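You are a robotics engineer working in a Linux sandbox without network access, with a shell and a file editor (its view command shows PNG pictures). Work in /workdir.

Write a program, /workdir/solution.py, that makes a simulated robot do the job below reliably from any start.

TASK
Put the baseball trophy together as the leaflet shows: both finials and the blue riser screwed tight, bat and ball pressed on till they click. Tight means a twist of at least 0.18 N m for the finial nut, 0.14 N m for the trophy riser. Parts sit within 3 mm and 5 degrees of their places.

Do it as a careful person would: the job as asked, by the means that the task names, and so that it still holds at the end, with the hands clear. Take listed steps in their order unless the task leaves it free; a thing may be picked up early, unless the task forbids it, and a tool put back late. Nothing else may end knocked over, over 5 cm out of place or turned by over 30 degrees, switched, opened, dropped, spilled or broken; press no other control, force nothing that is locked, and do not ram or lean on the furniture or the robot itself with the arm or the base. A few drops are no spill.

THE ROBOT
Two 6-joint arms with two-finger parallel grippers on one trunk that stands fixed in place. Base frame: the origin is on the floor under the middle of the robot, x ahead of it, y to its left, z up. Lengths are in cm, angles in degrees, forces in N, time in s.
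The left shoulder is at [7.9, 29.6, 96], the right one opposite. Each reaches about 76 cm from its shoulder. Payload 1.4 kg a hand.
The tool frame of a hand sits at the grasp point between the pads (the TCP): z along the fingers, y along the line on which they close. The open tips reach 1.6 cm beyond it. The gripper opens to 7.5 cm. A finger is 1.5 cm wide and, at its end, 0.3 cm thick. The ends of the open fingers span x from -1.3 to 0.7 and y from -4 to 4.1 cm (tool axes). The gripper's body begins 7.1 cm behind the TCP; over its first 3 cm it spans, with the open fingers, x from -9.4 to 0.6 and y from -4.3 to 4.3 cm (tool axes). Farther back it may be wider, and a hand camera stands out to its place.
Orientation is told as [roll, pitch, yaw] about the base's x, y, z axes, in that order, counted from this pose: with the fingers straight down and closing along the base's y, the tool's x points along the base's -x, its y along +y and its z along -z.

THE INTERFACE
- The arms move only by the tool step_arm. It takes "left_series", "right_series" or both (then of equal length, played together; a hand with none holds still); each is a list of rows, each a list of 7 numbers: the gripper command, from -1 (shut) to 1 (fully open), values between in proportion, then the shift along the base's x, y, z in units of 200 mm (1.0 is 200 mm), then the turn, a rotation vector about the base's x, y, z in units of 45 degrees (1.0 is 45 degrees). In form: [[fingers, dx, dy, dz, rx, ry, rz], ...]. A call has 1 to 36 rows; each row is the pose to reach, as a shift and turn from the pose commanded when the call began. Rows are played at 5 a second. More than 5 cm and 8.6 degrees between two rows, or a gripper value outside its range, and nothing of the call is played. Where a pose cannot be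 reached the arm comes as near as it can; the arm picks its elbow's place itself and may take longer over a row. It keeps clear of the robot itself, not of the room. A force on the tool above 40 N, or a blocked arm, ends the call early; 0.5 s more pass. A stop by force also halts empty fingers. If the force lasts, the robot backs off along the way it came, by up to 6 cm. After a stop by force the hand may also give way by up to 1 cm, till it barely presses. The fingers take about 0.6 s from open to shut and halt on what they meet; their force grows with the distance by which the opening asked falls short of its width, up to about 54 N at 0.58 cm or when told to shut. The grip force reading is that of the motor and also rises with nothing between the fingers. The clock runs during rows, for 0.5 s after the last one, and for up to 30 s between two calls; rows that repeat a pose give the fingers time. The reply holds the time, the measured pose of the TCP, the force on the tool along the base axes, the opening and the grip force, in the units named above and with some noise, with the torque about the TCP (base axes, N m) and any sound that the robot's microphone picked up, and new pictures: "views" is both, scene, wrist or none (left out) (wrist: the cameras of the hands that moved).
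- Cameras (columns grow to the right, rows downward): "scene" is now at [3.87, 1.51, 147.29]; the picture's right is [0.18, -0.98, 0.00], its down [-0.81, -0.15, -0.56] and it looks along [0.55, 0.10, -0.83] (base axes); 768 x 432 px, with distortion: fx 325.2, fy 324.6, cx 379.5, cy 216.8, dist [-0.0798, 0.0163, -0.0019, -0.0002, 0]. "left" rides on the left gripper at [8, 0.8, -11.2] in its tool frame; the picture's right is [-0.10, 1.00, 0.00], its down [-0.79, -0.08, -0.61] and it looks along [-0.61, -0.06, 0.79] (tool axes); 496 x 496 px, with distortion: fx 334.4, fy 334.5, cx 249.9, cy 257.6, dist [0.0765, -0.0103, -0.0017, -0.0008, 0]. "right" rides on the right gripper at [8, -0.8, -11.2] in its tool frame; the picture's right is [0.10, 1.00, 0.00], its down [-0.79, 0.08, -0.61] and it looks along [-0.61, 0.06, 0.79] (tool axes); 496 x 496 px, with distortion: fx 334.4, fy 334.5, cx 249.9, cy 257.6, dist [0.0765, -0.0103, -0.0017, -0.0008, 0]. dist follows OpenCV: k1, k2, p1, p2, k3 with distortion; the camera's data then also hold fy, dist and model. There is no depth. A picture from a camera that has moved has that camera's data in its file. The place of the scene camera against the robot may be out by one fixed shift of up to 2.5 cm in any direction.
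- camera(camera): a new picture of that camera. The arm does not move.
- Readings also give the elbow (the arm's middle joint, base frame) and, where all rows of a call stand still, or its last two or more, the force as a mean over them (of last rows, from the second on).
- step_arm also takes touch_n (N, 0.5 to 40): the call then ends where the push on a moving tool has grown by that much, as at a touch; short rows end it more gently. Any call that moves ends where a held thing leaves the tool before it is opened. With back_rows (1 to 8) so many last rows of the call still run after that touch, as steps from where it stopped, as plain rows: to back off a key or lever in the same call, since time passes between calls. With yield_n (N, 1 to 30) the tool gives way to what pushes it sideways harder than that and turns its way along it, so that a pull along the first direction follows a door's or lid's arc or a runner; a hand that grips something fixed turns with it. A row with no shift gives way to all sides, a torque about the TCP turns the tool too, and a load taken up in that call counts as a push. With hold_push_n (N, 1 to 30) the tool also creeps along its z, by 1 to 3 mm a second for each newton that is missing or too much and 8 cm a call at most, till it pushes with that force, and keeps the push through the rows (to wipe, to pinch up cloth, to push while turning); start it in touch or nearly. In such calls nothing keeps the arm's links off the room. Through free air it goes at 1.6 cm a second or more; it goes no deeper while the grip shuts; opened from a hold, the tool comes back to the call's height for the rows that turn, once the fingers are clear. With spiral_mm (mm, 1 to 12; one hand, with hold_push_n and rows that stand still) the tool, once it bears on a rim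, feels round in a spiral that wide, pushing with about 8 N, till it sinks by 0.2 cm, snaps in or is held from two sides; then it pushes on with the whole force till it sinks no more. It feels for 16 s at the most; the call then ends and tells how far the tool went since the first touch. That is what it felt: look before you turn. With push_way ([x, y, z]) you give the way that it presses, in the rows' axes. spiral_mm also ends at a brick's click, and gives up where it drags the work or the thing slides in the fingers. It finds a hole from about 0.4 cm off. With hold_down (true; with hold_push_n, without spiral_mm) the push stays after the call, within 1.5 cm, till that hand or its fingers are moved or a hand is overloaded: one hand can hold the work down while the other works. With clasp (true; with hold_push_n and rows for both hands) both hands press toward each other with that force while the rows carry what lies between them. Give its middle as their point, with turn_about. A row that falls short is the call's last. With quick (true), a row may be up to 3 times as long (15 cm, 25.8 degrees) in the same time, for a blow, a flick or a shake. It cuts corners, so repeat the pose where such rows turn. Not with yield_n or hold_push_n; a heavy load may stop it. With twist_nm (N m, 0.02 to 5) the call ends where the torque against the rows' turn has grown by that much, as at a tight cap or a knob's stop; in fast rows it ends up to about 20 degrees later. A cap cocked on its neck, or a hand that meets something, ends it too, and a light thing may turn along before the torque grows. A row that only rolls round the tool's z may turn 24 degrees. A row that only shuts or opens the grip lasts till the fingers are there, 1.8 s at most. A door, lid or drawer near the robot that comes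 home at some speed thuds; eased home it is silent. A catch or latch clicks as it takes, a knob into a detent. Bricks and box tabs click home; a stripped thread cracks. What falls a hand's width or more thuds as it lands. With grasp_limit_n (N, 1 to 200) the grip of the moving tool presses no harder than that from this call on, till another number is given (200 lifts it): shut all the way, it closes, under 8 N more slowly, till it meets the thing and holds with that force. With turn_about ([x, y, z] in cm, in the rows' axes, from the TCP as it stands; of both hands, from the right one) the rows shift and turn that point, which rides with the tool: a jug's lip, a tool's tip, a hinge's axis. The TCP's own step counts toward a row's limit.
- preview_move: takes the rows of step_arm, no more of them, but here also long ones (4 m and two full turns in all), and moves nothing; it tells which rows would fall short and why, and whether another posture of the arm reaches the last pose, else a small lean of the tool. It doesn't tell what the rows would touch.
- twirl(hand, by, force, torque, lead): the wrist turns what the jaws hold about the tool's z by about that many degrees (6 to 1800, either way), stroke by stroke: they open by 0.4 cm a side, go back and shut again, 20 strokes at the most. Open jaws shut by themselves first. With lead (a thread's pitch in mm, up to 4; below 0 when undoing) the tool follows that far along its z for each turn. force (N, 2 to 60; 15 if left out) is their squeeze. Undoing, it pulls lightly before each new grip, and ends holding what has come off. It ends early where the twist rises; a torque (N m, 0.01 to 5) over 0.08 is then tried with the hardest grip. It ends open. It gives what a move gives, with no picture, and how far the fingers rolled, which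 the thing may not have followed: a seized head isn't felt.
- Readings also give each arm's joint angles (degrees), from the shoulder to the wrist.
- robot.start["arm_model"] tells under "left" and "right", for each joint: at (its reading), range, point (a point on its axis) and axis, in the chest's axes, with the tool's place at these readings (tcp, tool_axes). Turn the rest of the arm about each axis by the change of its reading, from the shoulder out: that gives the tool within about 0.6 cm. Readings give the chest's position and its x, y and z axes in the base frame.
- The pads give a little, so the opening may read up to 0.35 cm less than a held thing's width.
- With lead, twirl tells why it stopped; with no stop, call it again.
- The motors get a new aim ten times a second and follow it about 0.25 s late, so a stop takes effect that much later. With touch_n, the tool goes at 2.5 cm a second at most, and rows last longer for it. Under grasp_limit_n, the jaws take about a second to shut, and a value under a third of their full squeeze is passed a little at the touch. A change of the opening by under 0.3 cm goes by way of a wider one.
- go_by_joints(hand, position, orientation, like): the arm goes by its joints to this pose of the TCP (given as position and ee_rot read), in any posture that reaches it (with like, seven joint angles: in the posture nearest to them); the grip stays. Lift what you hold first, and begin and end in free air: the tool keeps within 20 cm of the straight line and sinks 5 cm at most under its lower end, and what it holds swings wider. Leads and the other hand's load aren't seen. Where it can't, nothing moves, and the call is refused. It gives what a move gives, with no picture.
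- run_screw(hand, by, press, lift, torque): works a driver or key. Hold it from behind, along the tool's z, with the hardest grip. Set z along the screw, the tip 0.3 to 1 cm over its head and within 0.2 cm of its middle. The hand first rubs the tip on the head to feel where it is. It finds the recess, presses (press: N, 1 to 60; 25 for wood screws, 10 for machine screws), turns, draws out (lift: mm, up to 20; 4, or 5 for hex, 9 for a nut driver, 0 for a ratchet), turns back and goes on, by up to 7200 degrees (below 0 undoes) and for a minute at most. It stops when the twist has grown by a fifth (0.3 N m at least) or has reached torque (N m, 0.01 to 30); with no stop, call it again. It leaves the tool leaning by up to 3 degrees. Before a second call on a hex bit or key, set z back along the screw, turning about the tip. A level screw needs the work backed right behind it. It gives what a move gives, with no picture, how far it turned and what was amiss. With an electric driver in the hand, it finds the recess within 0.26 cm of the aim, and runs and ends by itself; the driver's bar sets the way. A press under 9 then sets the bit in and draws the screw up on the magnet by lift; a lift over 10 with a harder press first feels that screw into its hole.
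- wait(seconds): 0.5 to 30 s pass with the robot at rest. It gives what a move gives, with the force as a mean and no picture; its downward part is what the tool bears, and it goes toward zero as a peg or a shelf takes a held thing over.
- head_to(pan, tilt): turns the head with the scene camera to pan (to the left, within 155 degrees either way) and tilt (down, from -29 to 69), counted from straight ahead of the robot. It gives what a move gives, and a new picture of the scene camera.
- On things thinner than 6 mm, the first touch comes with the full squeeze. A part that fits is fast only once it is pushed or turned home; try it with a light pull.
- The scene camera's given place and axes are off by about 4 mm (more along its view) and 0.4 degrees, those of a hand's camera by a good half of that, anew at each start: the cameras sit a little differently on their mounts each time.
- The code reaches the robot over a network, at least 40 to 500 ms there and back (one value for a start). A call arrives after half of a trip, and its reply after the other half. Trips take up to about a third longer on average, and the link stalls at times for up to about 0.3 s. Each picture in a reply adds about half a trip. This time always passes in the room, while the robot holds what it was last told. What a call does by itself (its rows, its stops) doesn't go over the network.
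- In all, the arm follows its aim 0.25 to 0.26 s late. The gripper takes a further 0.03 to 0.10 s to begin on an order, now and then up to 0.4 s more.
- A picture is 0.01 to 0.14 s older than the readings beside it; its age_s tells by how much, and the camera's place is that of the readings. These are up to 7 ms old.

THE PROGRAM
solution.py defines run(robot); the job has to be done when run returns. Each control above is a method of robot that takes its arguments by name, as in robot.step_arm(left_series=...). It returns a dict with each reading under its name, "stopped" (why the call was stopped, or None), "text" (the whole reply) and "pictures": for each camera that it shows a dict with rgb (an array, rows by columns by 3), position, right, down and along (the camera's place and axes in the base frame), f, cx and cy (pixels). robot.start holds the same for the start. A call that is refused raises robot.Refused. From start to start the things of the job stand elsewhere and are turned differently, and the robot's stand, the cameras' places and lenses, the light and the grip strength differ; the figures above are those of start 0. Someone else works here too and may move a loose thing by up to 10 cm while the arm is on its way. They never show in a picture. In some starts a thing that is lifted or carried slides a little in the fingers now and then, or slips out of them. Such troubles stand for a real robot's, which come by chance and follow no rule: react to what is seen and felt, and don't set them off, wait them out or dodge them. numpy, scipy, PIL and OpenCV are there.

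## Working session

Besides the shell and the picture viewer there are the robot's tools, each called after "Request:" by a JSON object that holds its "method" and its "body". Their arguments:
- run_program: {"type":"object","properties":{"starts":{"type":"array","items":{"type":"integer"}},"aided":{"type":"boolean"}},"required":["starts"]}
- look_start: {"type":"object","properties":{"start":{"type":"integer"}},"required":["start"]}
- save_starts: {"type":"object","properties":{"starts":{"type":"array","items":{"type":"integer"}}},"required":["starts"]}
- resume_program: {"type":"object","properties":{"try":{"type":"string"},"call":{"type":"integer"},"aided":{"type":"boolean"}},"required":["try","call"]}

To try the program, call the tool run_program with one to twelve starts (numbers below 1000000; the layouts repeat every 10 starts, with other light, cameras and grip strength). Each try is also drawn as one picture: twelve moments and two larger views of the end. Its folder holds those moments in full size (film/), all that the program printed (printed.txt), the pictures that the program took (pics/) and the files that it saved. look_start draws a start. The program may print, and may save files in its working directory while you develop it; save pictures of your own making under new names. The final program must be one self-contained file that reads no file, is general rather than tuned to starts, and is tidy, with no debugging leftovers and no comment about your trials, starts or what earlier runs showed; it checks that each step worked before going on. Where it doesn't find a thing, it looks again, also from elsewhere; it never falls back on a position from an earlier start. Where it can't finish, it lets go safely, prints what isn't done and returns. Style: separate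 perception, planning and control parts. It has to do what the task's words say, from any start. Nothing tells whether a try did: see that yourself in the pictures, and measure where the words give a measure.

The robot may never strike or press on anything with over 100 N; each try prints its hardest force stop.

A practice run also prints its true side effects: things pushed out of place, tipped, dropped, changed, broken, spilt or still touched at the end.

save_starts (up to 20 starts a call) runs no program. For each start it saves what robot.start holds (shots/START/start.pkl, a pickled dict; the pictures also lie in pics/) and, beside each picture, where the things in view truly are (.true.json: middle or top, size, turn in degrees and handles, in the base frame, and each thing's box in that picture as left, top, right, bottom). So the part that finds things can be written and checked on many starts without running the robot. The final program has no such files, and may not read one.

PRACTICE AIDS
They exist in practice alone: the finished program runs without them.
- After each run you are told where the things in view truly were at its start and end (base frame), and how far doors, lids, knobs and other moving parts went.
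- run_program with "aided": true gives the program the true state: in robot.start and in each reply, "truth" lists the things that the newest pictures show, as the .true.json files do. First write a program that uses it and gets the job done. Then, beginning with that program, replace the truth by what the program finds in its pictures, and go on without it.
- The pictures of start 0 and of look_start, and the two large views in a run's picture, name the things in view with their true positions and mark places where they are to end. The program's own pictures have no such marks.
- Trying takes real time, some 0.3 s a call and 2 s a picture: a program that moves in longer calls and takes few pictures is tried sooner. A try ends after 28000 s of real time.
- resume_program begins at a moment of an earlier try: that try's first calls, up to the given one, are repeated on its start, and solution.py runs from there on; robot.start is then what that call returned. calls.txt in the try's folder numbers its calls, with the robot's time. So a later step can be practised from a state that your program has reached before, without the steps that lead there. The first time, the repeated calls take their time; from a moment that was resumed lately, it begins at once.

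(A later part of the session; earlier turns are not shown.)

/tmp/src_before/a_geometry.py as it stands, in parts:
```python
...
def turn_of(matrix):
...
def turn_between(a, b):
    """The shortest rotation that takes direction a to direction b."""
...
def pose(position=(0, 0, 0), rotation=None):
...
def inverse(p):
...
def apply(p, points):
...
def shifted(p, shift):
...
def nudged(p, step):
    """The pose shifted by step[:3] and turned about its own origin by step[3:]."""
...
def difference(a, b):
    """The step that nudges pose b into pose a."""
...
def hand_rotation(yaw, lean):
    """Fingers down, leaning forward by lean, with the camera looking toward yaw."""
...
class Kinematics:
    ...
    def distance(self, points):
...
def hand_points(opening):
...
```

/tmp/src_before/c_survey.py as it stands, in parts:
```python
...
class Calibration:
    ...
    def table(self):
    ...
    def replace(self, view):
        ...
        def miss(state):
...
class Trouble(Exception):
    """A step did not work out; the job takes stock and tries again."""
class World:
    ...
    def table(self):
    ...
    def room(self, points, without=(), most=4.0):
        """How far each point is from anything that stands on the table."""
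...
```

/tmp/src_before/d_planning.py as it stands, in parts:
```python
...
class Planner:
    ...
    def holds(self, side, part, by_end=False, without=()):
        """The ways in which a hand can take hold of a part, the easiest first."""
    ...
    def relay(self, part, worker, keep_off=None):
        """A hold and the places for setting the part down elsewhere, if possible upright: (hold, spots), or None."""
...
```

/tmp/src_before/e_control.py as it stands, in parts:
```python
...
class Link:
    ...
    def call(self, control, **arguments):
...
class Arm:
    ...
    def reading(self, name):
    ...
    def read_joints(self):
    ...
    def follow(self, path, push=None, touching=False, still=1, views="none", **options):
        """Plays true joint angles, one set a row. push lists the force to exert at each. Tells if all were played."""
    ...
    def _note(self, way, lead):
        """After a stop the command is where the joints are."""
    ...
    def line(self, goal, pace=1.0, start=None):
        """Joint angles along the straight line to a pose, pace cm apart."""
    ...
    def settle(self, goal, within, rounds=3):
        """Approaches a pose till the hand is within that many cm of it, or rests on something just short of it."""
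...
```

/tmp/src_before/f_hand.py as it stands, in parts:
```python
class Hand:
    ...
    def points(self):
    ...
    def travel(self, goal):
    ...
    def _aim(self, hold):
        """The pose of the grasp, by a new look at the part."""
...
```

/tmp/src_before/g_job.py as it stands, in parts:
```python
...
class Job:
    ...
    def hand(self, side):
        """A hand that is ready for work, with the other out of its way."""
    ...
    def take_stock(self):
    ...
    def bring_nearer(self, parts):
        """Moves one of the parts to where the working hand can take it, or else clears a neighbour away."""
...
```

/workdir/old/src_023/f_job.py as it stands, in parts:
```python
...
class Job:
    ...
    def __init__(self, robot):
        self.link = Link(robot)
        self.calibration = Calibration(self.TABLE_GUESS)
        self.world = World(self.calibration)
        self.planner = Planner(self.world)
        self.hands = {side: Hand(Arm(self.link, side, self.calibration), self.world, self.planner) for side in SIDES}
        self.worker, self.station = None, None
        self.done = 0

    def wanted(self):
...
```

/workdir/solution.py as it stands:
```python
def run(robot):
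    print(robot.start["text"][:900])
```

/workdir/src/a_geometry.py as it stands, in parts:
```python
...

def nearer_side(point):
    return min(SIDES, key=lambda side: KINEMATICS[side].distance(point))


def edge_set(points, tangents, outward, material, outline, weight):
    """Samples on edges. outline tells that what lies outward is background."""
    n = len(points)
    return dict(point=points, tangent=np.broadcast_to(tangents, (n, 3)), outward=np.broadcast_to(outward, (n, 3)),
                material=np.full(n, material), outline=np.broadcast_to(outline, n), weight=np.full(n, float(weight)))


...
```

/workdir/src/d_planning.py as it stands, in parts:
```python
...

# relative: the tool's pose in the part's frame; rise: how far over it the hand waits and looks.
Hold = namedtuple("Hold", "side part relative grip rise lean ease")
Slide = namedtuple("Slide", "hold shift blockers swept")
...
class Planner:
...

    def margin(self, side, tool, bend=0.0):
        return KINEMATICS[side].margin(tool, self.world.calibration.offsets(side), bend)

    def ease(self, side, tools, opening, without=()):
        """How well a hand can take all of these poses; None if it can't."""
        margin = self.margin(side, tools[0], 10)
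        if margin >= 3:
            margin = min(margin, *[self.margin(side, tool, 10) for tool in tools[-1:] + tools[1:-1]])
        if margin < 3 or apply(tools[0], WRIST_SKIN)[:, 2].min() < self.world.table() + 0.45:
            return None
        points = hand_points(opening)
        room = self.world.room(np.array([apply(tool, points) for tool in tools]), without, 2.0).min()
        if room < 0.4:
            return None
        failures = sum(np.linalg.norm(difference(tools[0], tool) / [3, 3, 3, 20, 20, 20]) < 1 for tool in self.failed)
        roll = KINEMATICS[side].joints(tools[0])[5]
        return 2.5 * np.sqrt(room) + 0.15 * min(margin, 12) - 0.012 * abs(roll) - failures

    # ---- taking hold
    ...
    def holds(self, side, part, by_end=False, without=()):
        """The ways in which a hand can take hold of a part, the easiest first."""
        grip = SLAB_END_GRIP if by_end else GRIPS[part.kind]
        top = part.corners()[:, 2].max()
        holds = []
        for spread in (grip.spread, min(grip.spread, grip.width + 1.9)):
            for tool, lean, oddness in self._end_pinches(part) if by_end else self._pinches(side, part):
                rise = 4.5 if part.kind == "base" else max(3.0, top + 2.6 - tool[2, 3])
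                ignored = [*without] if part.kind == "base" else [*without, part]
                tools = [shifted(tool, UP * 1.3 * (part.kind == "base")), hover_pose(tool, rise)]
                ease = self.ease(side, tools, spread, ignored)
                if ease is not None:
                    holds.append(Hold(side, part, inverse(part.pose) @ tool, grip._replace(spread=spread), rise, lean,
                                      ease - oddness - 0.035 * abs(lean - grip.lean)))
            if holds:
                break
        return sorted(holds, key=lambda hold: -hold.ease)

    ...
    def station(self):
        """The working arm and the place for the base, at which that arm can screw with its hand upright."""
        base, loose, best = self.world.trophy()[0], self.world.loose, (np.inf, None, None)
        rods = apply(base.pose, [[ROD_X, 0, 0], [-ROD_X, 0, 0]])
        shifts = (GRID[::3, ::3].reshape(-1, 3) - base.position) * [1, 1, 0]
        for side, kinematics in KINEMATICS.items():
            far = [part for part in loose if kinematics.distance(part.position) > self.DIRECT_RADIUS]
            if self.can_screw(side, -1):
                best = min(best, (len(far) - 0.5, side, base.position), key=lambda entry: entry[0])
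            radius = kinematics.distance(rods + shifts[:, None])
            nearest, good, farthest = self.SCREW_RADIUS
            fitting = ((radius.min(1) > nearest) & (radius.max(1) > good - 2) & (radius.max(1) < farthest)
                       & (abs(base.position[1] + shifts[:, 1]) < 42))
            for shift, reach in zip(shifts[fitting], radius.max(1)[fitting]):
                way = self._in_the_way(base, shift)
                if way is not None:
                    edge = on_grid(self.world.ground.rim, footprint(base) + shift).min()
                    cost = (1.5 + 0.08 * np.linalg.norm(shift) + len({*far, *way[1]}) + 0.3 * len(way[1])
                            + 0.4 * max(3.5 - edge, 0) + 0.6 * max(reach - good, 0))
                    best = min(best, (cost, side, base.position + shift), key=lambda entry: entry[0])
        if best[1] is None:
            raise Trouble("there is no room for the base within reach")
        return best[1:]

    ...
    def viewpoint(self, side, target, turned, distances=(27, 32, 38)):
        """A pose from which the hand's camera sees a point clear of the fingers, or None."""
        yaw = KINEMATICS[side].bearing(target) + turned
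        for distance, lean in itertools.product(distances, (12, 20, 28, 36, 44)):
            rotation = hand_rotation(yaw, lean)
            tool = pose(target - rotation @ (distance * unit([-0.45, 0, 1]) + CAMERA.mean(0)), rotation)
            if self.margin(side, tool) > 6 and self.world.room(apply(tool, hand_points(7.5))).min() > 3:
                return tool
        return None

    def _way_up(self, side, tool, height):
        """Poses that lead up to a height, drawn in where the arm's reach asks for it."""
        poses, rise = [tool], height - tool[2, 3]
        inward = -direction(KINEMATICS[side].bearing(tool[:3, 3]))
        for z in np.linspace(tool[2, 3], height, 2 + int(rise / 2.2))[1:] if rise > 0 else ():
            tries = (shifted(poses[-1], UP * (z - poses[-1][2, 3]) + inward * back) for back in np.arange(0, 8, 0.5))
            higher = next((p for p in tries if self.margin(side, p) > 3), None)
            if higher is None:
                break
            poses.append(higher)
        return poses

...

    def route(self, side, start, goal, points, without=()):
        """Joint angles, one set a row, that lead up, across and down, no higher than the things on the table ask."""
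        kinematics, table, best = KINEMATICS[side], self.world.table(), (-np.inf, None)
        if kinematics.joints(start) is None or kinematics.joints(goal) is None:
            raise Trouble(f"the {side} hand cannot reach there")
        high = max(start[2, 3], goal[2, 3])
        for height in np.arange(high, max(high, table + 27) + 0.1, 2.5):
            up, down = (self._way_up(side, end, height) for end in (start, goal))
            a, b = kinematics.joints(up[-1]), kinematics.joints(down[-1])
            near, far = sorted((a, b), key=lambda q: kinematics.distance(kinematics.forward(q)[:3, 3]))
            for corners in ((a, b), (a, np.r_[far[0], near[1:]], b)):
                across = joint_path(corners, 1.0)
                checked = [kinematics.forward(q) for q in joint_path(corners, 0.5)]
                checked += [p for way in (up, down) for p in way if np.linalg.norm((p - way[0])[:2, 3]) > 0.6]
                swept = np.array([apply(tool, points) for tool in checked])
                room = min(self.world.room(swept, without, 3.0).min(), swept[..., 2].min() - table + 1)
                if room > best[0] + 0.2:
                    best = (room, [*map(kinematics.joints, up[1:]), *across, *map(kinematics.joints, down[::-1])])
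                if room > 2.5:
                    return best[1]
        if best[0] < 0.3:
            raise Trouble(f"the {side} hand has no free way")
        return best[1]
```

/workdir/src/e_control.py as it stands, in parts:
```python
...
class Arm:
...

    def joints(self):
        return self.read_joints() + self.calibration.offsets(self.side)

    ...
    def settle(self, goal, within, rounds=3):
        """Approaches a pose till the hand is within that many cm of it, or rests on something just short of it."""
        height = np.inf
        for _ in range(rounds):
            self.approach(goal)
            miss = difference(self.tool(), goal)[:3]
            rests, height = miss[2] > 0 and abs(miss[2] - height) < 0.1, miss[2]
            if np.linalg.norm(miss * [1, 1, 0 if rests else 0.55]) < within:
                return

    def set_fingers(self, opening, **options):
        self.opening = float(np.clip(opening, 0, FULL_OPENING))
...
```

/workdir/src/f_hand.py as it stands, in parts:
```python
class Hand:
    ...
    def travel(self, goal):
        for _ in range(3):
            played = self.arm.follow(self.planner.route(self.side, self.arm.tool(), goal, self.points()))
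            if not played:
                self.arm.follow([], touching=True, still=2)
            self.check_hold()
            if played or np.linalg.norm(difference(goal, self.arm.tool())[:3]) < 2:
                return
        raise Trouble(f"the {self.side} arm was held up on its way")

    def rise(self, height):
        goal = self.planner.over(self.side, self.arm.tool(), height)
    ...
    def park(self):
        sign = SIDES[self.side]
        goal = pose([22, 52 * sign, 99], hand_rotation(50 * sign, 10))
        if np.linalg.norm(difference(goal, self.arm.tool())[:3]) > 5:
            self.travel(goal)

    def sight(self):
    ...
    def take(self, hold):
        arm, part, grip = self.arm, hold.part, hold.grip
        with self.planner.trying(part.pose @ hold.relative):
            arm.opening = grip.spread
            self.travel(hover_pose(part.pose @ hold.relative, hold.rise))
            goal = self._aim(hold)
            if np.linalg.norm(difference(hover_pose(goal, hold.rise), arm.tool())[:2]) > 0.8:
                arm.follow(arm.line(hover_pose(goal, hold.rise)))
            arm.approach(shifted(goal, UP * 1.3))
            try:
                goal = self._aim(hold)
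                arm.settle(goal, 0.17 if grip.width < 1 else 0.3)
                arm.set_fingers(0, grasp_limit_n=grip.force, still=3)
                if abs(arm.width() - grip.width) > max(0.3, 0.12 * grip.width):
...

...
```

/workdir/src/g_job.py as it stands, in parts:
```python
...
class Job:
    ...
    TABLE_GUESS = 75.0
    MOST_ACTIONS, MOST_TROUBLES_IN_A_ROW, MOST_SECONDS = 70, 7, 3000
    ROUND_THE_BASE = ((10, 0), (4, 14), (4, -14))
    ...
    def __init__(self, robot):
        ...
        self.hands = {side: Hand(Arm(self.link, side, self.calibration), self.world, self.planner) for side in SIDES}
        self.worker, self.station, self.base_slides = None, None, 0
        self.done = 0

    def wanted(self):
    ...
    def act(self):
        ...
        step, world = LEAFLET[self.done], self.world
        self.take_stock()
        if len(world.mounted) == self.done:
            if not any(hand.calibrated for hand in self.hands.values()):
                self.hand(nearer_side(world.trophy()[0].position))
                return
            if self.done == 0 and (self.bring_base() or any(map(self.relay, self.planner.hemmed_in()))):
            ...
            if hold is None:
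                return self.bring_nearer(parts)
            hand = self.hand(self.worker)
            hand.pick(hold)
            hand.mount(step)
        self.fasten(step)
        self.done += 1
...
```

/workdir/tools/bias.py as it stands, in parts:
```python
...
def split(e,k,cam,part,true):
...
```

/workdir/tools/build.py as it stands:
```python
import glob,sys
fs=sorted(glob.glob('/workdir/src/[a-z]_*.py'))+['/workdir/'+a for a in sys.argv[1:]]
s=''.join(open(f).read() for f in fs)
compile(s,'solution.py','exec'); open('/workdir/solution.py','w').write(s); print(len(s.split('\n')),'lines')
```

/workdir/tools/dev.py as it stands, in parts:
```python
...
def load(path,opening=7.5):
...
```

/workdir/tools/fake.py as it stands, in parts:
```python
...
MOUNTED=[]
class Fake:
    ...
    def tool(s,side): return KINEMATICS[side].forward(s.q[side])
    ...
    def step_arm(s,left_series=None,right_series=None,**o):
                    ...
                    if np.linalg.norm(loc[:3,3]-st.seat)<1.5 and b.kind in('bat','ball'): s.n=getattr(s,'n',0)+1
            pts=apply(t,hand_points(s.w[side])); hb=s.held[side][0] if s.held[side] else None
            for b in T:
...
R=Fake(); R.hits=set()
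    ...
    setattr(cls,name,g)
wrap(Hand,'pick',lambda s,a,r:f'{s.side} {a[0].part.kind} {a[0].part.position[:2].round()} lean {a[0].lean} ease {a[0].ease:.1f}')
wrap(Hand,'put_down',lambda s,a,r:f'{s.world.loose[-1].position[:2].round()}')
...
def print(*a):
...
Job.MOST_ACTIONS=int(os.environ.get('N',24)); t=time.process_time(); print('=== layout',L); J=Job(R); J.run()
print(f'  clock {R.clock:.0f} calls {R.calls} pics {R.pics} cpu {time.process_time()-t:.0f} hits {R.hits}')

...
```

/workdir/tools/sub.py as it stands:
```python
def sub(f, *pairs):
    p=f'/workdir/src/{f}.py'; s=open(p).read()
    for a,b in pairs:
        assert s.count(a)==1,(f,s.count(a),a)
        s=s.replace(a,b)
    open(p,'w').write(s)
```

```bash
cd /workdir && python3 - <<'EOF'
exec(open('/workdir/tools/sub.py').read())
sub('a_geometry',
("""def nearer_side(point):
    return min(SIDES, key=lambda side: KINEMATICS[side].distance(point))
""","""def nearer_side(point):
    return min(SIDES, key=lambda side: KINEMATICS[side].distance(point))


def trunk_room(tool):
    \"\"\"How far a hand is from where its folded arm may meet the trunk, whose upper corners are the nearest part.\"\"\"
    wrist = apply(tool, [[-4.4, 0, -16.6], [-4.4, 0, -7.0]])
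    wrist[:, 1] = abs(wrist[:, 1])
    return float((np.linalg.norm(np.maximum(wrist - [4.8, 33.3, 92.2], 0), axis=1) - [23.5, 22.5]).min())
"""))
sub('d_planning',
("""# relative: the tool's pose in the part's frame; rise: how far over it the hand waits and looks.
Hold = namedtuple("Hold", "side part relative grip rise lean ease")""",
"""# relative: the tool's pose in the part's frame; rise: how far over it the hand waits and looks;
# risky: the hold is at the very end of the arm's reach, or has gone wrong more than once.
Hold = namedtuple("Hold", "side part relative grip rise lean ease risky")"""),
("""    def margin(self, side, tool, bend=0.0):""",
"""    def failures(self, tool):
        return sum(np.linalg.norm(difference(tool, other) / [3, 3, 3, 20, 20, 20]) < 1 for other in self.failed)

    def margin(self, side, tool, bend=0.0):"""),
("""        if margin < 3 or apply(tools[0], WRIST_SKIN)[:, 2].min() < self.world.table() + 0.45:
            return None
""","""        cramped = max(2 - min(map(trunk_room, tools)), 0)
        if margin < 3 or cramped > 3 or apply(tools[0], WRIST_SKIN)[:, 2].min() < self.world.table() + 0.45:
            return None
"""),
("""        failures = sum(np.linalg.norm(difference(tools[0], tool) / [3, 3, 3, 20, 20, 20]) < 1 for tool in self.failed)
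""",""),
("""0.012 * abs(roll) - failures
""","""0.012 * abs(roll) - 0.3 * cramped - self.failures(tools[0])
"""),
("""                    holds.append(Hold(side, part, inverse(part.pose) @ tool, grip._replace(spread=spread), rise, lean,
                                      ease - oddness - 0.035 * abs(lean - grip.lean)))
""","""                    risky = self.margin(side, shifted(tool, UP * 3), 23) < 3 or self.failures(tool) > 1
                    holds.append(Hold(side, part, inverse(part.pose) @ tool, grip._replace(spread=spread), rise, lean,
                                      ease - oddness - 0.035 * abs(lean - grip.lean) - risky, risky))
"""),
("""            if self.margin(side, tool) > 6 and self.world.room(apply(tool, hand_points(7.5))).min() > 3:
                return tool
""","""            if self.margin(side, tool, 6) > 6 and trunk_room(tool) > 1:
                if self.world.room(apply(tool, hand_points(7.5))).min() > 3:
                    return tool
"""),
("""if self.margin(side, p) > 3), None)""","""if self.margin(side, p, 5) > 3), None)"""))
sub('e_control',
("""    def joints(self):
        return self.read_joints()""","""    def twisted(self):
        \"\"\"Whether the arm has gone over into another posture than the one that all moves are planned for.\"\"\"
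        return abs(np.delete(self.reading("joint angles"), 2) - self.read_joints()).max() > 45

    def untwist(self, goal):
        orientation = Rotation.from_matrix(goal[:3, :3] @ FINGERS_DOWN).as_euler("xyz", degrees=True)
        self.link.call("go_by_joints", hand=self.side, position=goal[:3, 3].tolist(), orientation=orientation.tolist(),
                       like=np.insert(self.kinematics.joints(goal), 2, 0).tolist())
        self._note(np.zeros(6), np.zeros(6))

    def joints(self):
        return self.read_joints()"""))
sub('f_hand',
("""        if np.linalg.norm(difference(goal, self.arm.tool())[:3]) > 5:
            self.travel(goal)
""","""        if self.arm.twisted():
            self.arm.untwist(goal)
        elif np.linalg.norm(difference(goal, self.arm.tool())[:3]) > 5:
            self.travel(goal)
"""))
sub('g_job',
("""    MOST_ACTIONS, MOST_TROUBLES_IN_A_ROW, MOST_SECONDS = 70, 7, 3000""",
"""    MOST_ACTIONS, MOST_TROUBLES_IN_A_ROW, MOST_DETOURS, MOST_SECONDS = 70, 7, 6, 3000"""),
("""        self.worker, self.station, self.base_slides = None, None, 0
        self.done = 0
""","""        self.worker, self.station = None, None
        self.done, self.base_slides, self.detours = 0, 0, 0
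"""),
("""        self.take_stock()
        if len(world.mounted) == self.done:
""","""        self.take_stock()
        if any(hand.hold is not None for hand in self.hands.values()):
            raise Trouble("a part is still in the hand")
        if len(world.mounted) == self.done:
"""),
("""                return self.bring_nearer(parts)
""","""                return self.bring_nearer(parts)
            if hold.risky and self.detours < self.MOST_DETOURS and self.relay(hold.part):
                self.detours += 1
                return
"""))
s=open('/workdir/tools/fake.py').read()
s=s.replace("            pts=apply(t,hand_points","            s.worst=min(s.worst,(round(trunk_room(t),1),f'{side} {t[:3,3].round()} {len(MOUNTED)}'))\n            pts=apply(t,hand_points").replace("hits {R.hits}')","hits {R.hits} trunk {R.worst}')").replace("ease {a[0].ease:.1f}')","ease {a[0].ease:.1f}'+' RISKY'*bool(a[0].risky))")
open('/workdir/tools/fake.py','w').write(s)
EOF
(for L in 0 1 2 3 4; do timeout 200 python3 tools/fake.py $L; done > /tmp/fa1.txt 2>&1 &  for L in 5 6 7 8 9; do timeout 200 python3 tools/fake.py $L; done > /tmp/fa2.txt 2>&1; wait); cat /tmp/fa1.txt /tmp/fa2.txt > /tmp/fake_after.txt; diff -y -W 200 <(sed -E 's/^ +[0-9]+ //' /tmp/fake_before.txt) <(sed -E 's/^ +[0-9]+ //' /tmp/fake_after.txt) | expand | cut -c1-230 | grep "[|<>]\|===" | sed -E 's/ {3,}/   /g'
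```

```text
=== layout 0   === layout 0
pick left slab [68. 35.] lean 32 ease 3.7   |   pick left slab [68. 35.] lean 39 ease 4.5
   >   put_down [58. 26.]
   >   pick left slab [58. 26.] lean 16 ease 4.7
  clock 1143 calls 480 pics 121 cpu 18 hits set()   |   clock 1177 calls 493 pics 125 cpu 20 hits set() trunk (7.6, 'right [33. 16. 93.] 6')
=== layout 1   === layout 1
  clock 1159 calls 480 pics 121 cpu 18 hits set()   |   clock 1150 calls 478 pics 120 cpu 19 hits set() trunk (1.4, 'right [26. -4. 89.] 0')
=== layout 2   === layout 2
  clock 1308 calls 540 pics 141 cpu 22 hits {('slab', 6, 'finial')}   |   clock 1307 calls 540 pics 141 cpu 25 hits {('slab', 6, 'finial')} trunk (2.7, 'left [37. 20. 8
=== layout 3   === layout 3
  clock 1225 calls 508 pics 131 cpu 21 hits set()   |   clock 1222 calls 508 pics 131 cpu 25 hits set() trunk (3.9, 'right [ 33. -27.  89.] 5')
=== layout 4   === layout 4
pick right bat [42. 14.] lean 24 ease 4.7   |   pick right bat [42. 14.] lean 32 ease 4.8
pick right column [50. 14.] lean 32 ease 3.5   |   pick right column [50. 14.] lean 39 ease 4.5
   >   put_down [42. -2.]
   >   pick right column [42. -2.] lean 8 ease 4.9
pick right finial [37.  6.] lean 16 ease 5.3   <
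   >   pick right finial [37.  6.] lean 16 ease 5.3
  clock 1201 calls 484 pics 119 cpu 18 hits {('table', 3, 'slab'), ('tall', 5), ('table', 3, Non   |   clock 1248 calls 502 pics 124 cpu 22 hits {('table', 3, 'slab'), ('table', 3, None)} trunk (-6
=== layout 5   === layout 5
pick right finial [ 30. -23.] lean 16 ease 5.3   |   pick right finial [ 30. -23.] lean 16 ease 5.1
  clock 1159 calls 479 pics 121 cpu 20 hits set()   |   clock 1151 calls 477 pics 120 cpu 21 hits set() trunk (1.1, 'right [ 29. -23.  80.] 0')
=== layout 6   === layout 6
  clock 1148 calls 479 pics 121 cpu 19 hits set()   |   clock 1141 calls 477 pics 120 cpu 20 hits set() trunk (3.9, 'left [39.  2. 75.] 5')
=== layout 7   === layout 7
  clock 1227 calls 508 pics 131 cpu 21 hits set()   |   clock 1226 calls 508 pics 131 cpu 23 hits set() trunk (1.5, 'right [25. 17. 97.] 5')
=== layout 8   === layout 8
  clock 1213 calls 507 pics 131 cpu 19 hits set()   |   clock 1214 calls 507 pics 131 cpu 21 hits set() trunk (2.1, 'right [25. 17. 97.] 4')
=== layout 9   === layout 9
  clock 1273 calls 525 pics 136 cpu 21 hits set()   |   clock 1267 calls 523 pics 135 cpu 23 hits set() trunk (5.2, 'left [33.  6. 83.] 0')
```

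```bash
cd /workdir && sed -n '/layout 4/,/layout 5/p;/layout 1/,/layout 2/p;/layout 0/,/layout 1/p' /tmp/fake_after.txt | cut -c1-200
```

```text
=== layout 0
     52 pick left column [45. 34.] lean 16 ease 5.3
     64 put_down [50. 40.]
     89 pick left column [51. 22.] lean 16 ease 5.3
    103 put_down [44. 46.]
    138 slide left base by [-16.  12.] to [39. 26.] lean 24
    169 pick left bat [46.  1.] lean 16 ease 5.3
    217 pick left column [44. 46.] lean 16 ease 5.3
    275 pick left column [50. 40.] lean 16 ease 5.3
    333 pick left slab [68. 35.] lean 39 ease 4.5
    345 put_down [58. 26.]
    375 pick left slab [58. 26.] lean 16 ease 4.7
    430 pick left finial [40. -5.] lean 16 ease 5.3
    653 pick left finial [ 46. -15.] lean 32 ease 4.8
    885 pick right riser [ 70. -12.] lean 49 ease 4.1
    899 put_down [50. 16.]
    931 pick left riser [50. 16.] lean 16 ease 4.8
   1148 pick left ball [42.  8.] lean 24 ease 5.3
the trophy is put together
  clock 1177 calls 493 pics 125 cpu 20 hits set() trunk (7.6, 'right [33. 16. 93.] 6')
=== layout 1
=== layout 1
     56 pick right finial [ 49. -16.] lean 16 ease 5.0
     68 put_down [ 50. -36.]
    103 slide right base by [ -0. -17.] to [ 39. -31.] lean 16
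    135 pick right bat [32.  4.] lean 16 ease 5.3
    187 pick right column [46.  0.] lean 16 ease 5.3
    250 pick right column [47. 19.] lean 45 ease 4.3
    264 put_down [42. -2.]
    293 pick right column [42. -2.] lean 16 ease 5.3
    366 pick left slab [60. 14.] lean 24 ease 4.6
    378 put_down [46. -8.]
    407 pick right slab [46. -8.] lean 16 ease 4.3
    460 pick right finial [ 56. -22.] lean 16 ease 5.0
    680 pick right finial [ 50. -36.] lean 16 ease 4.8
    901 pick right riser [41.  9.] lean 16 ease 5.3
   1120 pick right ball [ 61. -33.] lean 24 ease 5.2
the trophy is put together
  clock 1150 calls 478 pics 120 cpu 19 hits set() trunk (1.4, 'right [26. -4. 89.] 0')
=== layout 2
=== layout 4
     89 slide left base by [-21. -12.] to [ 30. -15.] lean 32
    127 pick right bat [42. 14.] lean 32 ease 4.8
    189 pick right column [50. 14.] lean 39 ease 4.5
    202 put_down [42. -2.]
    236 pick right column [42. -2.] lean 8 ease 4.9
    297 pick left column [57. 15.] lean 24 ease 5.1
    309 put_down [42. -2.]
    341 pick right column [42. -2.] lean 16 ease 5.2
    411 slide left slab by [-13.   5.] to [61.  7.] lean 49
    444 pick right slab [61.  7.] lean 49 ease 3.4
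    458 put_down [52. -6.]
    493 pick right slab [52. -6.] lean 16 ease 4.5
    553 pick right finial [32. -1.] lean 8 ease 5.1
    778 pick right finial [37.  6.] lean 16 ease 5.3
    998 pick right riser [ 41. -33.] lean 24 ease 4.4
   1218 pick right ball [ 41. -25.] lean 24 ease 5.2
the trophy is put together
  clock 1248 calls 502 pics 124 cpu 22 hits {('table', 3, 'slab'), ('table', 3, None)} trunk (-6.8, 'right [20. -6. 89.] 0')
=== layout 5
```

```bash
cd /workdir && grep -h "settled" runs/02[568]_*/trace.txt | sed -E 's/.*\[(.*)\]/\1/' | python3 -c "
import sys,numpy as np
A=np.array([[float(x) for x in l.split()] for l in sys.stdin]); h=np.hypot(A[:,0],A[:,1]); print(len(A),np.percentile(h,[50,90,99,100]),np.percentile(A[:,2],[0,1,50,90,99,100]))"
python3 - <<'EOF'
exec(open('/workdir/tools/sub.py').read())
sub('d_planning',
("""# risky: the hold is at the very end of the arm's reach, or has gone wrong more than once.""",
"""# risky: it has gone wrong twice, or once at the very end of the arm's reach."""),
("""                    risky = self.margin(side, shifted(tool, UP * 3), 23) < 3 or self.failures(tool) > 1
                    holds.append(Hold(side, part, inverse(part.pose) @ tool, grip._replace(spread=spread), rise, lean,
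                                      ease - oddness - 0.035 * abs(lean - grip.lean) - risky, risky))
""","""                    stretched = self.margin(side, shifted(tool, UP * 3), 23) < 3
                    ease -= oddness + 0.035 * abs(lean - grip.lean) + 0.5 * stretched
                    holds.append(Hold(side, part, inverse(part.pose) @ tool, grip._replace(spread=spread), rise, lean,
                                      ease, risky=self.failures(tool) + stretched > 1))
"""),
("""                room = min(self.world.room(swept, without, 3.0).min(), swept[..., 2].min() - table + 1)
""","""                room = min(self.world.room(swept, without, 3.0).min(), swept[..., 2].min() - table + 1,
                           max(0.4 * min(map(trunk_room, checked)) + 3, 0.5))
"""))
sub('e_control',
("""        \"\"\"Approaches a pose till the hand is within that many cm of it, or rests on something just short of it.\"\"\"""",
"""        \"\"\"Approaches a pose till the hand is within that many cm of it, or rests on something just short of it.
        Returns how far aside it has ended.\"\"\""""),
("""            if np.linalg.norm(miss * [1, 1, 0 if rests else 0.55]) < within:
                return
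""","""            if np.linalg.norm(miss * [1, 1, 0 if rests else 0.55]) < within:
                break
        return np.linalg.norm(miss[:2])
"""))
sub('f_hand',
("""            goal = self._aim(hold)
            if np.linalg.norm(difference(hover_pose""","""            goal = self._aim(hold)
            if self.planner.margin(self.side, shifted(goal, UP * 2.8), 8) < 0:
                raise Trouble(f"the {part.kind} is too far for that hold")
            if np.linalg.norm(difference(hover_pose"""),
("""                arm.settle(goal, 0.17 if grip.width < 1 else 0.3)
""","""                if arm.settle(goal, 0.17 if grip.width < 1 else 0.3) > 0.7:
                    raise Trouble(f"the fingers did not get round the {part.kind}")
"""))
EOF
(for L in 0 1 2 3 4; do timeout 200 python3 tools/fake.py $L; done > /tmp/fa1.txt 2>&1 &  for L in 5 6 7 8 9; do timeout 200 python3 tools/fake.py $L; done > /tmp/fa2.txt 2>&1; wait); cat /tmp/fa1.txt /tmp/fa2.txt > /tmp/fake_after.txt; diff -y -W 260 <(sed -E 's/^ +[0-9]+ //' /tmp/fake_before.txt) <(sed -E 's/^ +[0-9]+ //' /tmp/fake_after.txt) | expand | grep "[|<>]\|===" | sed -E 's/ {3,}/   /g; s/calls [0-9]+ pics [0-9]+ //g'
```

```text
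195 [0.10816654 0.19768627 0.28055966 0.33301652] [-0.29   -0.2218  0.02    0.19    0.3706  0.39  ]
=== layout 0   === layout 0
pick left slab [68. 35.] lean 32 ease 3.7   | pick left slab [68. 35.] lean 32 ease 3.2
  clock 1143 cpu 18 hits set()   |   clock 1135 cpu 20 hits set() trunk (7.6, 'right [33. 16. 93.] 6')
=== layout 1   === layout 1
  clock 1159 cpu 18 hits set()   |   clock 1150 cpu 20 hits set() trunk (1.4, 'right [26. -4. 89.] 0')
=== layout 2   === layout 2
  clock 1308 cpu 22 hits {('slab', 6, 'finial')}   |   clock 1307 cpu 25 hits {('slab', 6, 'finial')} trunk (2.7, 'left [37. 20. 87.] 0')
=== layout 3   === layout 3
  clock 1225 cpu 21 hits set()   |   clock 1222 cpu 24 hits set() trunk (3.9, 'right [ 33. -27.  89.] 5')
=== layout 4   === layout 4
pick right bat [42. 14.] lean 24 ease 4.7   | pick right bat [42. 14.] lean 32 ease 4.8
pick right column [50. 14.] lean 32 ease 3.5   | pick right column [50. 14.] lean 39 ease 4.5
   > put_down [42. -2.]
   > pick right column [42. -2.] lean 8 ease 4.9
pick right finial [37.  6.] lean 16 ease 5.3   <
   > pick right finial [37.  6.] lean 16 ease 5.3
  clock 1201 cpu 18 hits {('table', 3, 'slab'), ('tall', 5), ('table', 3, None)}   |   clock 1248 cpu 22 hits {('table', 3, 'slab'), ('table', 3, None)} trunk (-4.4, 'right [ 26. -20.  89.] 5
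=== layout 5   === layout 5
pick right finial [ 30. -23.] lean 16 ease 5.3   | pick right finial [ 30. -23.] lean 16 ease 5.1
  clock 1159 cpu 20 hits set()   |   clock 1151 cpu 22 hits set() trunk (1.1, 'right [ 29. -23.  80.] 0')
=== layout 6   === layout 6
  clock 1148 cpu 19 hits set()   |   clock 1141 cpu 20 hits set() trunk (3.9, 'left [39.  2. 75.] 5')
=== layout 7   === layout 7
  clock 1227 cpu 21 hits set()   |   clock 1226 cpu 22 hits set() trunk (1.5, 'right [25. 17. 97.] 5')
=== layout 8   === layout 8
  clock 1213 cpu 19 hits set()   |   clock 1214 cpu 21 hits set() trunk (2.1, 'right [25. 17. 97.] 4')
=== layout 9   === layout 9
  clock 1273 cpu 21 hits set()   |   clock 1267 cpu 22 hits set() trunk (5.2, 'left [33.  6. 83.] 0')
```

```bash
cd /workdir && python3 - <<'EOF'
exec(open('/workdir/tools/sub.py').read())
sub('d_planning',
("""                    cost = (1.5 + 0.08 * np.linalg.norm(shift) + len({*far, *way[1]}) + 0.3 * len(way[1])
                            + 0.4 * max(3.5 - edge, 0) + 0.6 * max(reach - good, 0))
""","""                    trunk = min(trunk_room(pose(rod + shift + UP * 15, hand_rotation(180, 0))) for rod in rods)
                    cost = (1.5 + 0.08 * np.linalg.norm(shift) + len({*far, *way[1]}) + 0.3 * len(way[1])
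                            + 0.4 * max(3.5 - edge, 0) + 0.6 * max(reach - good, 0) + 0.4 * max(-trunk, 0))
"""))
EOF
(for L in 4 1; do timeout 200 python3 tools/fake.py $L v; done > /tmp/fa1.txt 2>&1 &  for L in 5 2; do timeout 200 python3 tools/fake.py $L v; done > /tmp/fa2.txt 2>&1; wait); grep -v "direct_hold\|relay" /tmp/fa1.txt | head -28; grep "===\|station\|slide \|clock" /tmp/fa1.txt /tmp/fa2.txt | cut -c14-200
```

```text
=== layout 4
     44 station ('right', array([ 34.5, -16.5,  74. ])) [0.5s]
     44 slide ok [0.4s]
     89 slide left base by [-19. -15.] to [ 31. -19.] lean 32
    128 pick right bat [42. 14.] lean 32 ease 4.8
    185 pick right column [50. 14.] lean 32 ease 3.0
    248 pick left column [57. 15.] lean 24 ease 5.1
    260 put_down [42. -2.]
    291 pick right column [42. -2.] lean 16 ease 5.3
    332 slide ok [1.0s]
    361 slide left slab by [-13.   5.] to [61.  7.] lean 49
    395 pick right slab [61.  7.] lean 49 ease 3.4
    409 put_down [50. -4.]
    444 pick right slab [50. -4.] lean 16 ease 4.3
    504 pick right finial [37.  6.] lean 16 ease 5.3
    726 pick right finial [32. -1.] lean 16 ease 5.3
    947 pick right riser [ 41. -33.] lean 24 ease 4.4
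   1166 pick right ball [ 41. -25.] lean 24 ease 4.6
the trophy is put together
  clock 1195 calls 483 pics 119 cpu 20 hits {('table', 3, 'slab'), ('table', 3, None)} trunk (-2.3, 'right [ 27. -23.  89.] 5')
=== layout 1
     37 station ('right', array([ 39. , -28.5,  74. ])) [0.3s]
     37 slide ok [0.4s]
     56 pick right finial [ 49. -16.] lean 16 ease 5.0
     68 put_down [ 50. -36.]
     76 slide ok [0.4s]
    103 slide right base by [ -0. -17.] to [ 39. -31.] lean 16
    135 pick right bat [32.  4.] lean 16 ease 5.3
=== layout 4
     44 station ('right', array([ 34.5, -16.5,  74. ])) [0.5s]
     44 slide ok [0.4s]
     89 slide left base by [-19. -15.] to [ 31. -19.] lean 32
    332 slide ok [1.0s]
    361 slide left slab by [-13.   5.] to [61.  7.] lean 49
  clock 1195 calls 483 pics 119 cpu 20 hits {('table', 3, 'slab'), ('table', 3, None)} trunk (-2.3, 'right [ 27. -23.  89.] 5')
=== layout 1
     37 station ('right', array([ 39. , -28.5,  74. ])) [0.3s]
     37 slide ok [0.4s]
     76 slide ok [0.4s]
    103 slide right base by [ -0. -17.] to [ 39. -31.] lean 16
  clock 1150 calls 478 pics 120 cpu 19 hits set() trunk (1.4, 'right [26. -4. 89.] 0')
=== layout 5
     40 station ('right', array([ 37.5, -22.5,  74. ])) [0.6s]
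     40 slide ok [0.4s]
     79 slide ok [0.4s]
    122 slide ok [0.5s]
    149 slide right base by [  0. -15.] to [ 37. -25.] lean 16
  clock 1151 calls 477 pics 120 cpu 22 hits set() trunk (1.1, 'right [ 29. -23.  80.] 0')
=== layout 2
     37 station ('right', array([ 42., -21.,  74.])) [0.2s]
     37 slide ok [0.3s]
     94 slide ok [0.3s]
    133 slide ok [0.4s]
    173 slide ok [0.4s]
    214 slide ok [0.5s]
    251 slide right base by [ -5. -38.] to [ 41. -24.] lean 39
  clock 1307 calls 540 pics 141 cpu 24 hits {('slab', 6, 'finial')} trunk (2.7, 'left [37. 20. 87.] 0')
```

```bash
cd /workdir && cat tools/until4.py; printf '\n_UNTIL = 1\n' > tools/until1.py && python3 tools/build.py tools/trace.py tools/until1.py
```

```text
_UNTIL, _MOST_TROUBLES = 4, 4
2523 lines
```

Request:
{"method": "resume_program", "body": {"try": "027_start65", "call": 75}}

```text
start 65: the program ran to its end; ended at 229 s after 48 calls; force stops 0; side effects: none; picture: runs/031_start65/film.png
truly, at the start (base frame, cm): trophy base middle [37.2, -7.6, 81.0], turned -136.0 degrees; trophy column middle [34.2, 4.1, 78.0], turned -110.0 degrees; trophy column middle [50.0, 2.2, 78.0], turned -32.0 degrees; marble slab middle [60.3, 19.1, 75.3], turned 67.0 degrees; little bat middle [44.5, 4.8, 77.6], turned 21.0 degrees; finial nut middle [44.8, -18.3, 75.7], turned 73.0 degrees; finial nut middle [30.3, -22.6, 75.7], turned 17.0 degrees; trophy riser middle [34.0, -37.7, 76.2], turned 45.0 degrees; trophy ball middle [46.2, -28.9, 76.9], turned -175.0 degrees
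truly, at the end (base frame, cm): trophy base middle [37.7, -21.5, 81.0], turned -153.0 degrees; trophy column middle [34.2, 4.1, 78.0], turned -110.0 degrees; trophy column middle [50.0, 2.2, 78.0], turned -32.0 degrees; marble slab middle [60.3, 19.1, 75.3], turned 67.0 degrees; little bat middle [44.5, 4.8, 77.6], turned 21.0 degrees; finial nut middle [49.9, -37.3, 75.7], turned 53.0 degrees; finial nut middle [41.8, -42.9, 75.7], turned -23.0 degrees; trophy ball middle [46.2, -28.9, 76.9], turned -175.0 degrees; brown carton right bottom flap middle [41.2, 67.0, 74.4], turned to -0.0 degrees (shut 90.0, open 0.0); brown carton back bottom flap middle [41.0, 70.5, 75.1], turned to 0.0 degrees (shut 90.0, open 0.0); brown carton right wall middle [50.2, 66.5, 74.4], turned to 2.0 degrees (shut 90.0, open 0.0); brown carton back wall middle [50.4, 70.0, 75.1], turned to 178.0 degrees (shut 90.0, open 0.0); red tape gun middle [53.3, 43.7, 76.9], turned 7.0 degrees
truly, parts that move: brown carton right bottom flap turns from 90 (shut) to 0 (open) degrees: -0 at the start, -0 to -0 on the way, -0 at the end; brown carton back bottom flap turns from 90 (shut) to 0 (open) degrees: 0 at the start, 0 to 0 on the way, 0 at the end; brown carton right wall turns from 90 (shut) to 0 (open) degrees: 2 at the start, 2 to 2 on the way, 2 at the end; brown carton back wall turns from 90 (shut) to 0 (open) degrees: 178 at the start, 178 to 178 on the way, 178 at the end
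the right arm was held up on its way
the right arm was held up on its way
the right arm was held up on its way
the right arm was held up on its way
the right arm was held up on its way
the right arm was held up on its way
the right arm was held up on its way
the right arm was held up on its way
not done: bat, column, column, slab, finial, finial, riser, ball
```

```bash
cd /workdir && python3 - <<'EOF'
import pickle,numpy as np
np.set_printoptions(precision=1,suppress=True,linewidth=200)
L=pickle.load(open('/workdir/runs/031_start65/log.pkl','rb'))
for n,c,k,r in L['calls'][:4]+L['calls'][-1:]:
    rows=k.get('right_series'); print(n,c,len(rows) if rows else '',np.array(rows[-1])*[1,20,20,20,45,45,45] if rows else '',r['right_position'],r['right_ee_rot'],r['right_joint angles'],r['stopped'])
    print('     ',[l[:330] for l in r['text'].splitlines() if 'reach' in l or 'short' in l or 'body' in l])
exec(open('/workdir/tools/dev.py').read())
print(KINEMATICS['right'].joints(pose(r['right_position'],Rotation.from_euler('xyz',r['right_ee_rot'],degrees=True).as_matrix()@FINGERS_DOWN)))
EOF
```

```text
1 step_arm 21 [  1.   -6.3 -28.2   6.2   6.7  35.2 -58.8] [28.0, -24.11, 92.92] [5.8, -43.0, 8.0] [12.4, -41.8, 0.0, 150.7, 27.9, 87.3, 3.2] None
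      ["right hand out of reach, approached as far as the arm can: row 1 (row 1: the arm would meet the robot's body; short by 2.9 cm and 2.0 degrees)"]
2 step_arm 3 [1. 0. 0. 0. 0. 0. 0.] [28.0, -24.11, 92.92] [5.8, -43.0, 8.0] [12.4, -41.8, 0.0, 150.7, 27.9, 87.3, 3.2] None
      []
3 step_arm 21 [  1.   -6.4 -27.8   6.3   7.3  33.5 -58.9] [28.0, -24.11, 92.92] [5.8, -43.0, 8.0] [12.4, -41.8, 0.0, 150.7, 27.9, 87.3, 3.2] None
      ["right hand out of reach, approached as far as the arm can: row 1 (row 1: the arm would meet the robot's body; short by 3.2 cm and 3.0 degrees)"]
4 step_arm 3 [1. 0. 0. 0. 0. 0. 0.] [28.0, -24.12, 92.92] [5.8, -43.0, 8.0] [12.4, -41.8, 0.0, 150.7, 27.9, 87.3, 3.2] None
      []
48 step_arm 3 [1. 0. 0. 0. 0. 0. 0.] [28.0, -24.15, 92.91] [5.7, -43.0, 8.0] [12.3, -41.9, 0.0, 150.8, 27.8, 87.2, 3.1] None
      []
[ 12.25 -41.87 150.76  27.88  87.2    3.11]
```

View /workdir/runs/031_start65/film.png

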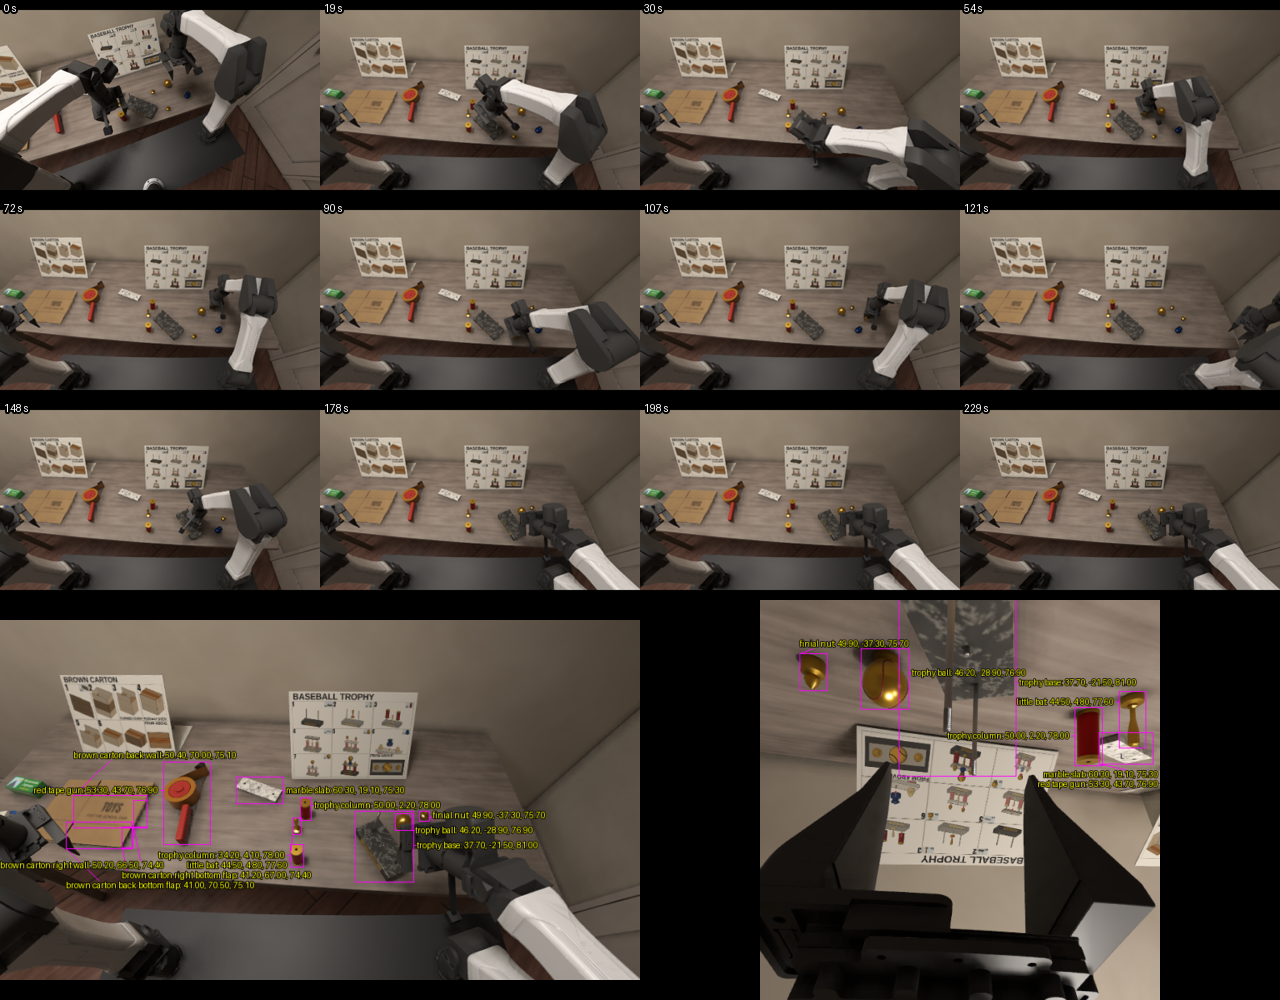

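```bash
cd /workdir && python3 - <<'EOF'
exec(open('/workdir/tools/sub.py').read())
s=open('/workdir/src/e_control.py').read()
a=s.index('    def twisted(self):'); b=s.index('    def joints(self):')
open('/workdir/src/e_control.py','w').write(s[:a]+s[b:])
sub('f_hand',
("""        if self.arm.twisted():
            self.arm.untwist(goal)
        elif np.linalg.norm""","""        if np.linalg.norm"""),
("""            if played or np.linalg.norm(difference(goal, self.arm.tool())[:3]) < 2:
                return
""","""            if played or np.linalg.norm(difference(goal, self.arm.tool())[:3]) < 2:
                return
            if trunk_room(self.arm.tool()) < 2:
                self.arm.follow(self.arm.line(self.planner.unfolded(self.side, self.arm.tool(), self.points())))
"""))
sub('d_planning',
("""    def route(self, side,""","""    def unfolded(self, side, tool, points):
        \"\"\"A pose near by that is farther from the trunk, and as clear of the things on the table as may be.\"\"\"
        def worth(step):
            way = [nudged(tool, step * share) for share in (0.33, 0.67, 1)]
            room = self.world.room(np.array([apply(p, points) for p in way]), most=2.0).min()
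            return 5 * room + trunk_room(way[-1]) + min(self.margin(side, way[-1]), 0)

        upright = 0.25 * turn_of(turn_between(tool[:3, 2], -UP))
        steps = [np.r_[ahead, 0, up, upright * share] for ahead in (0, 3, 6) for up in (1, 5) for share in (0, 1)]
        return nudged(tool, max(steps, key=worth))

    def route(self, side,"""))
EOF
python3 tools/build.py tools/trace.py tools/until1.py
```

```text
2524 lines
```

Request:
{"method": "resume_program", "body": {"try": "027_start65", "call": 75}}

```text
start 65: the program ran to its end; ended at 257 s after 35 calls; force stops 0; side effects: none; picture: runs/032_start65/film.png
truly, at the start (base frame, cm): trophy base middle [37.2, -7.6, 81.0], turned -136.0 degrees; trophy column middle [34.2, 4.1, 78.0], turned -110.0 degrees; trophy column middle [50.0, 2.2, 78.0], turned -32.0 degrees; marble slab middle [60.3, 19.1, 75.3], turned 67.0 degrees; little bat middle [44.5, 4.8, 77.6], turned 21.0 degrees; finial nut middle [44.8, -18.3, 75.7], turned 73.0 degrees; finial nut middle [30.3, -22.6, 75.7], turned 17.0 degrees; trophy riser middle [34.0, -37.7, 76.2], turned 45.0 degrees; trophy ball middle [46.2, -28.9, 76.9], turned -175.0 degrees
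truly, at the end (base frame, cm): trophy base middle [37.7, -21.5, 81.0], turned -153.0 degrees; trophy column middle [34.2, 4.1, 78.0], turned -110.0 degrees; trophy column middle [50.0, 2.2, 78.0], turned -32.0 degrees; marble slab middle [60.3, 19.1, 75.3], turned 67.0 degrees; little bat middle [37.7, -21.5, 80.8], turned 48.0 degrees; finial nut middle [49.9, -37.3, 75.7], turned 53.0 degrees; finial nut middle [41.8, -42.9, 75.7], turned -23.0 degrees; trophy riser middle [34.0, -37.7, 76.2], turned 45.0 degrees; trophy ball middle [46.2, -28.9, 76.9], turned -175.0 degrees; brown carton right bottom flap middle [41.2, 67.0, 74.4], turned to -0.0 degrees (shut 90.0, open 0.0); brown carton back bottom flap middle [41.0, 70.5, 75.1], turned to 0.0 degrees (shut 90.0, open 0.0); leaflet middle [75.3, -13.1, 87.3], turned -89.0 degrees; brown carton right wall middle [50.2, 66.5, 74.4], turned to 2.0 degrees (shut 90.0, open 0.0); brown carton back wall middle [50.4, 70.0, 75.1], turned to 178.0 degrees (shut 90.0, open 0.0); red tape gun middle [53.3, 43.7, 76.9], turned 7.0 degrees
truly, parts that move: brown carton right bottom flap turns from 90 (shut) to 0 (open) degrees: -0 at the start, -0 to -0 on the way, -0 at the end; brown carton back bottom flap turns from 90 (shut) to 0 (open) degrees: 0 at the start, 0 to 0 on the way, 0 at the end; brown carton right wall turns from 90 (shut) to 0 (open) degrees: 2 at the start, 2 to 2 on the way, 2 at the end; brown carton back wall turns from 90 (shut) to 0 (open) degrees: 178 at the start, 178 to 178 on the way, 178 at the end
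the bat is on, 0.00 cm from home by the camera
harness stop: far enough
```

```bash
cd /workdir && python3 tools/build.py tools/trace.py tools/until4.py
```

```text
2524 lines
```

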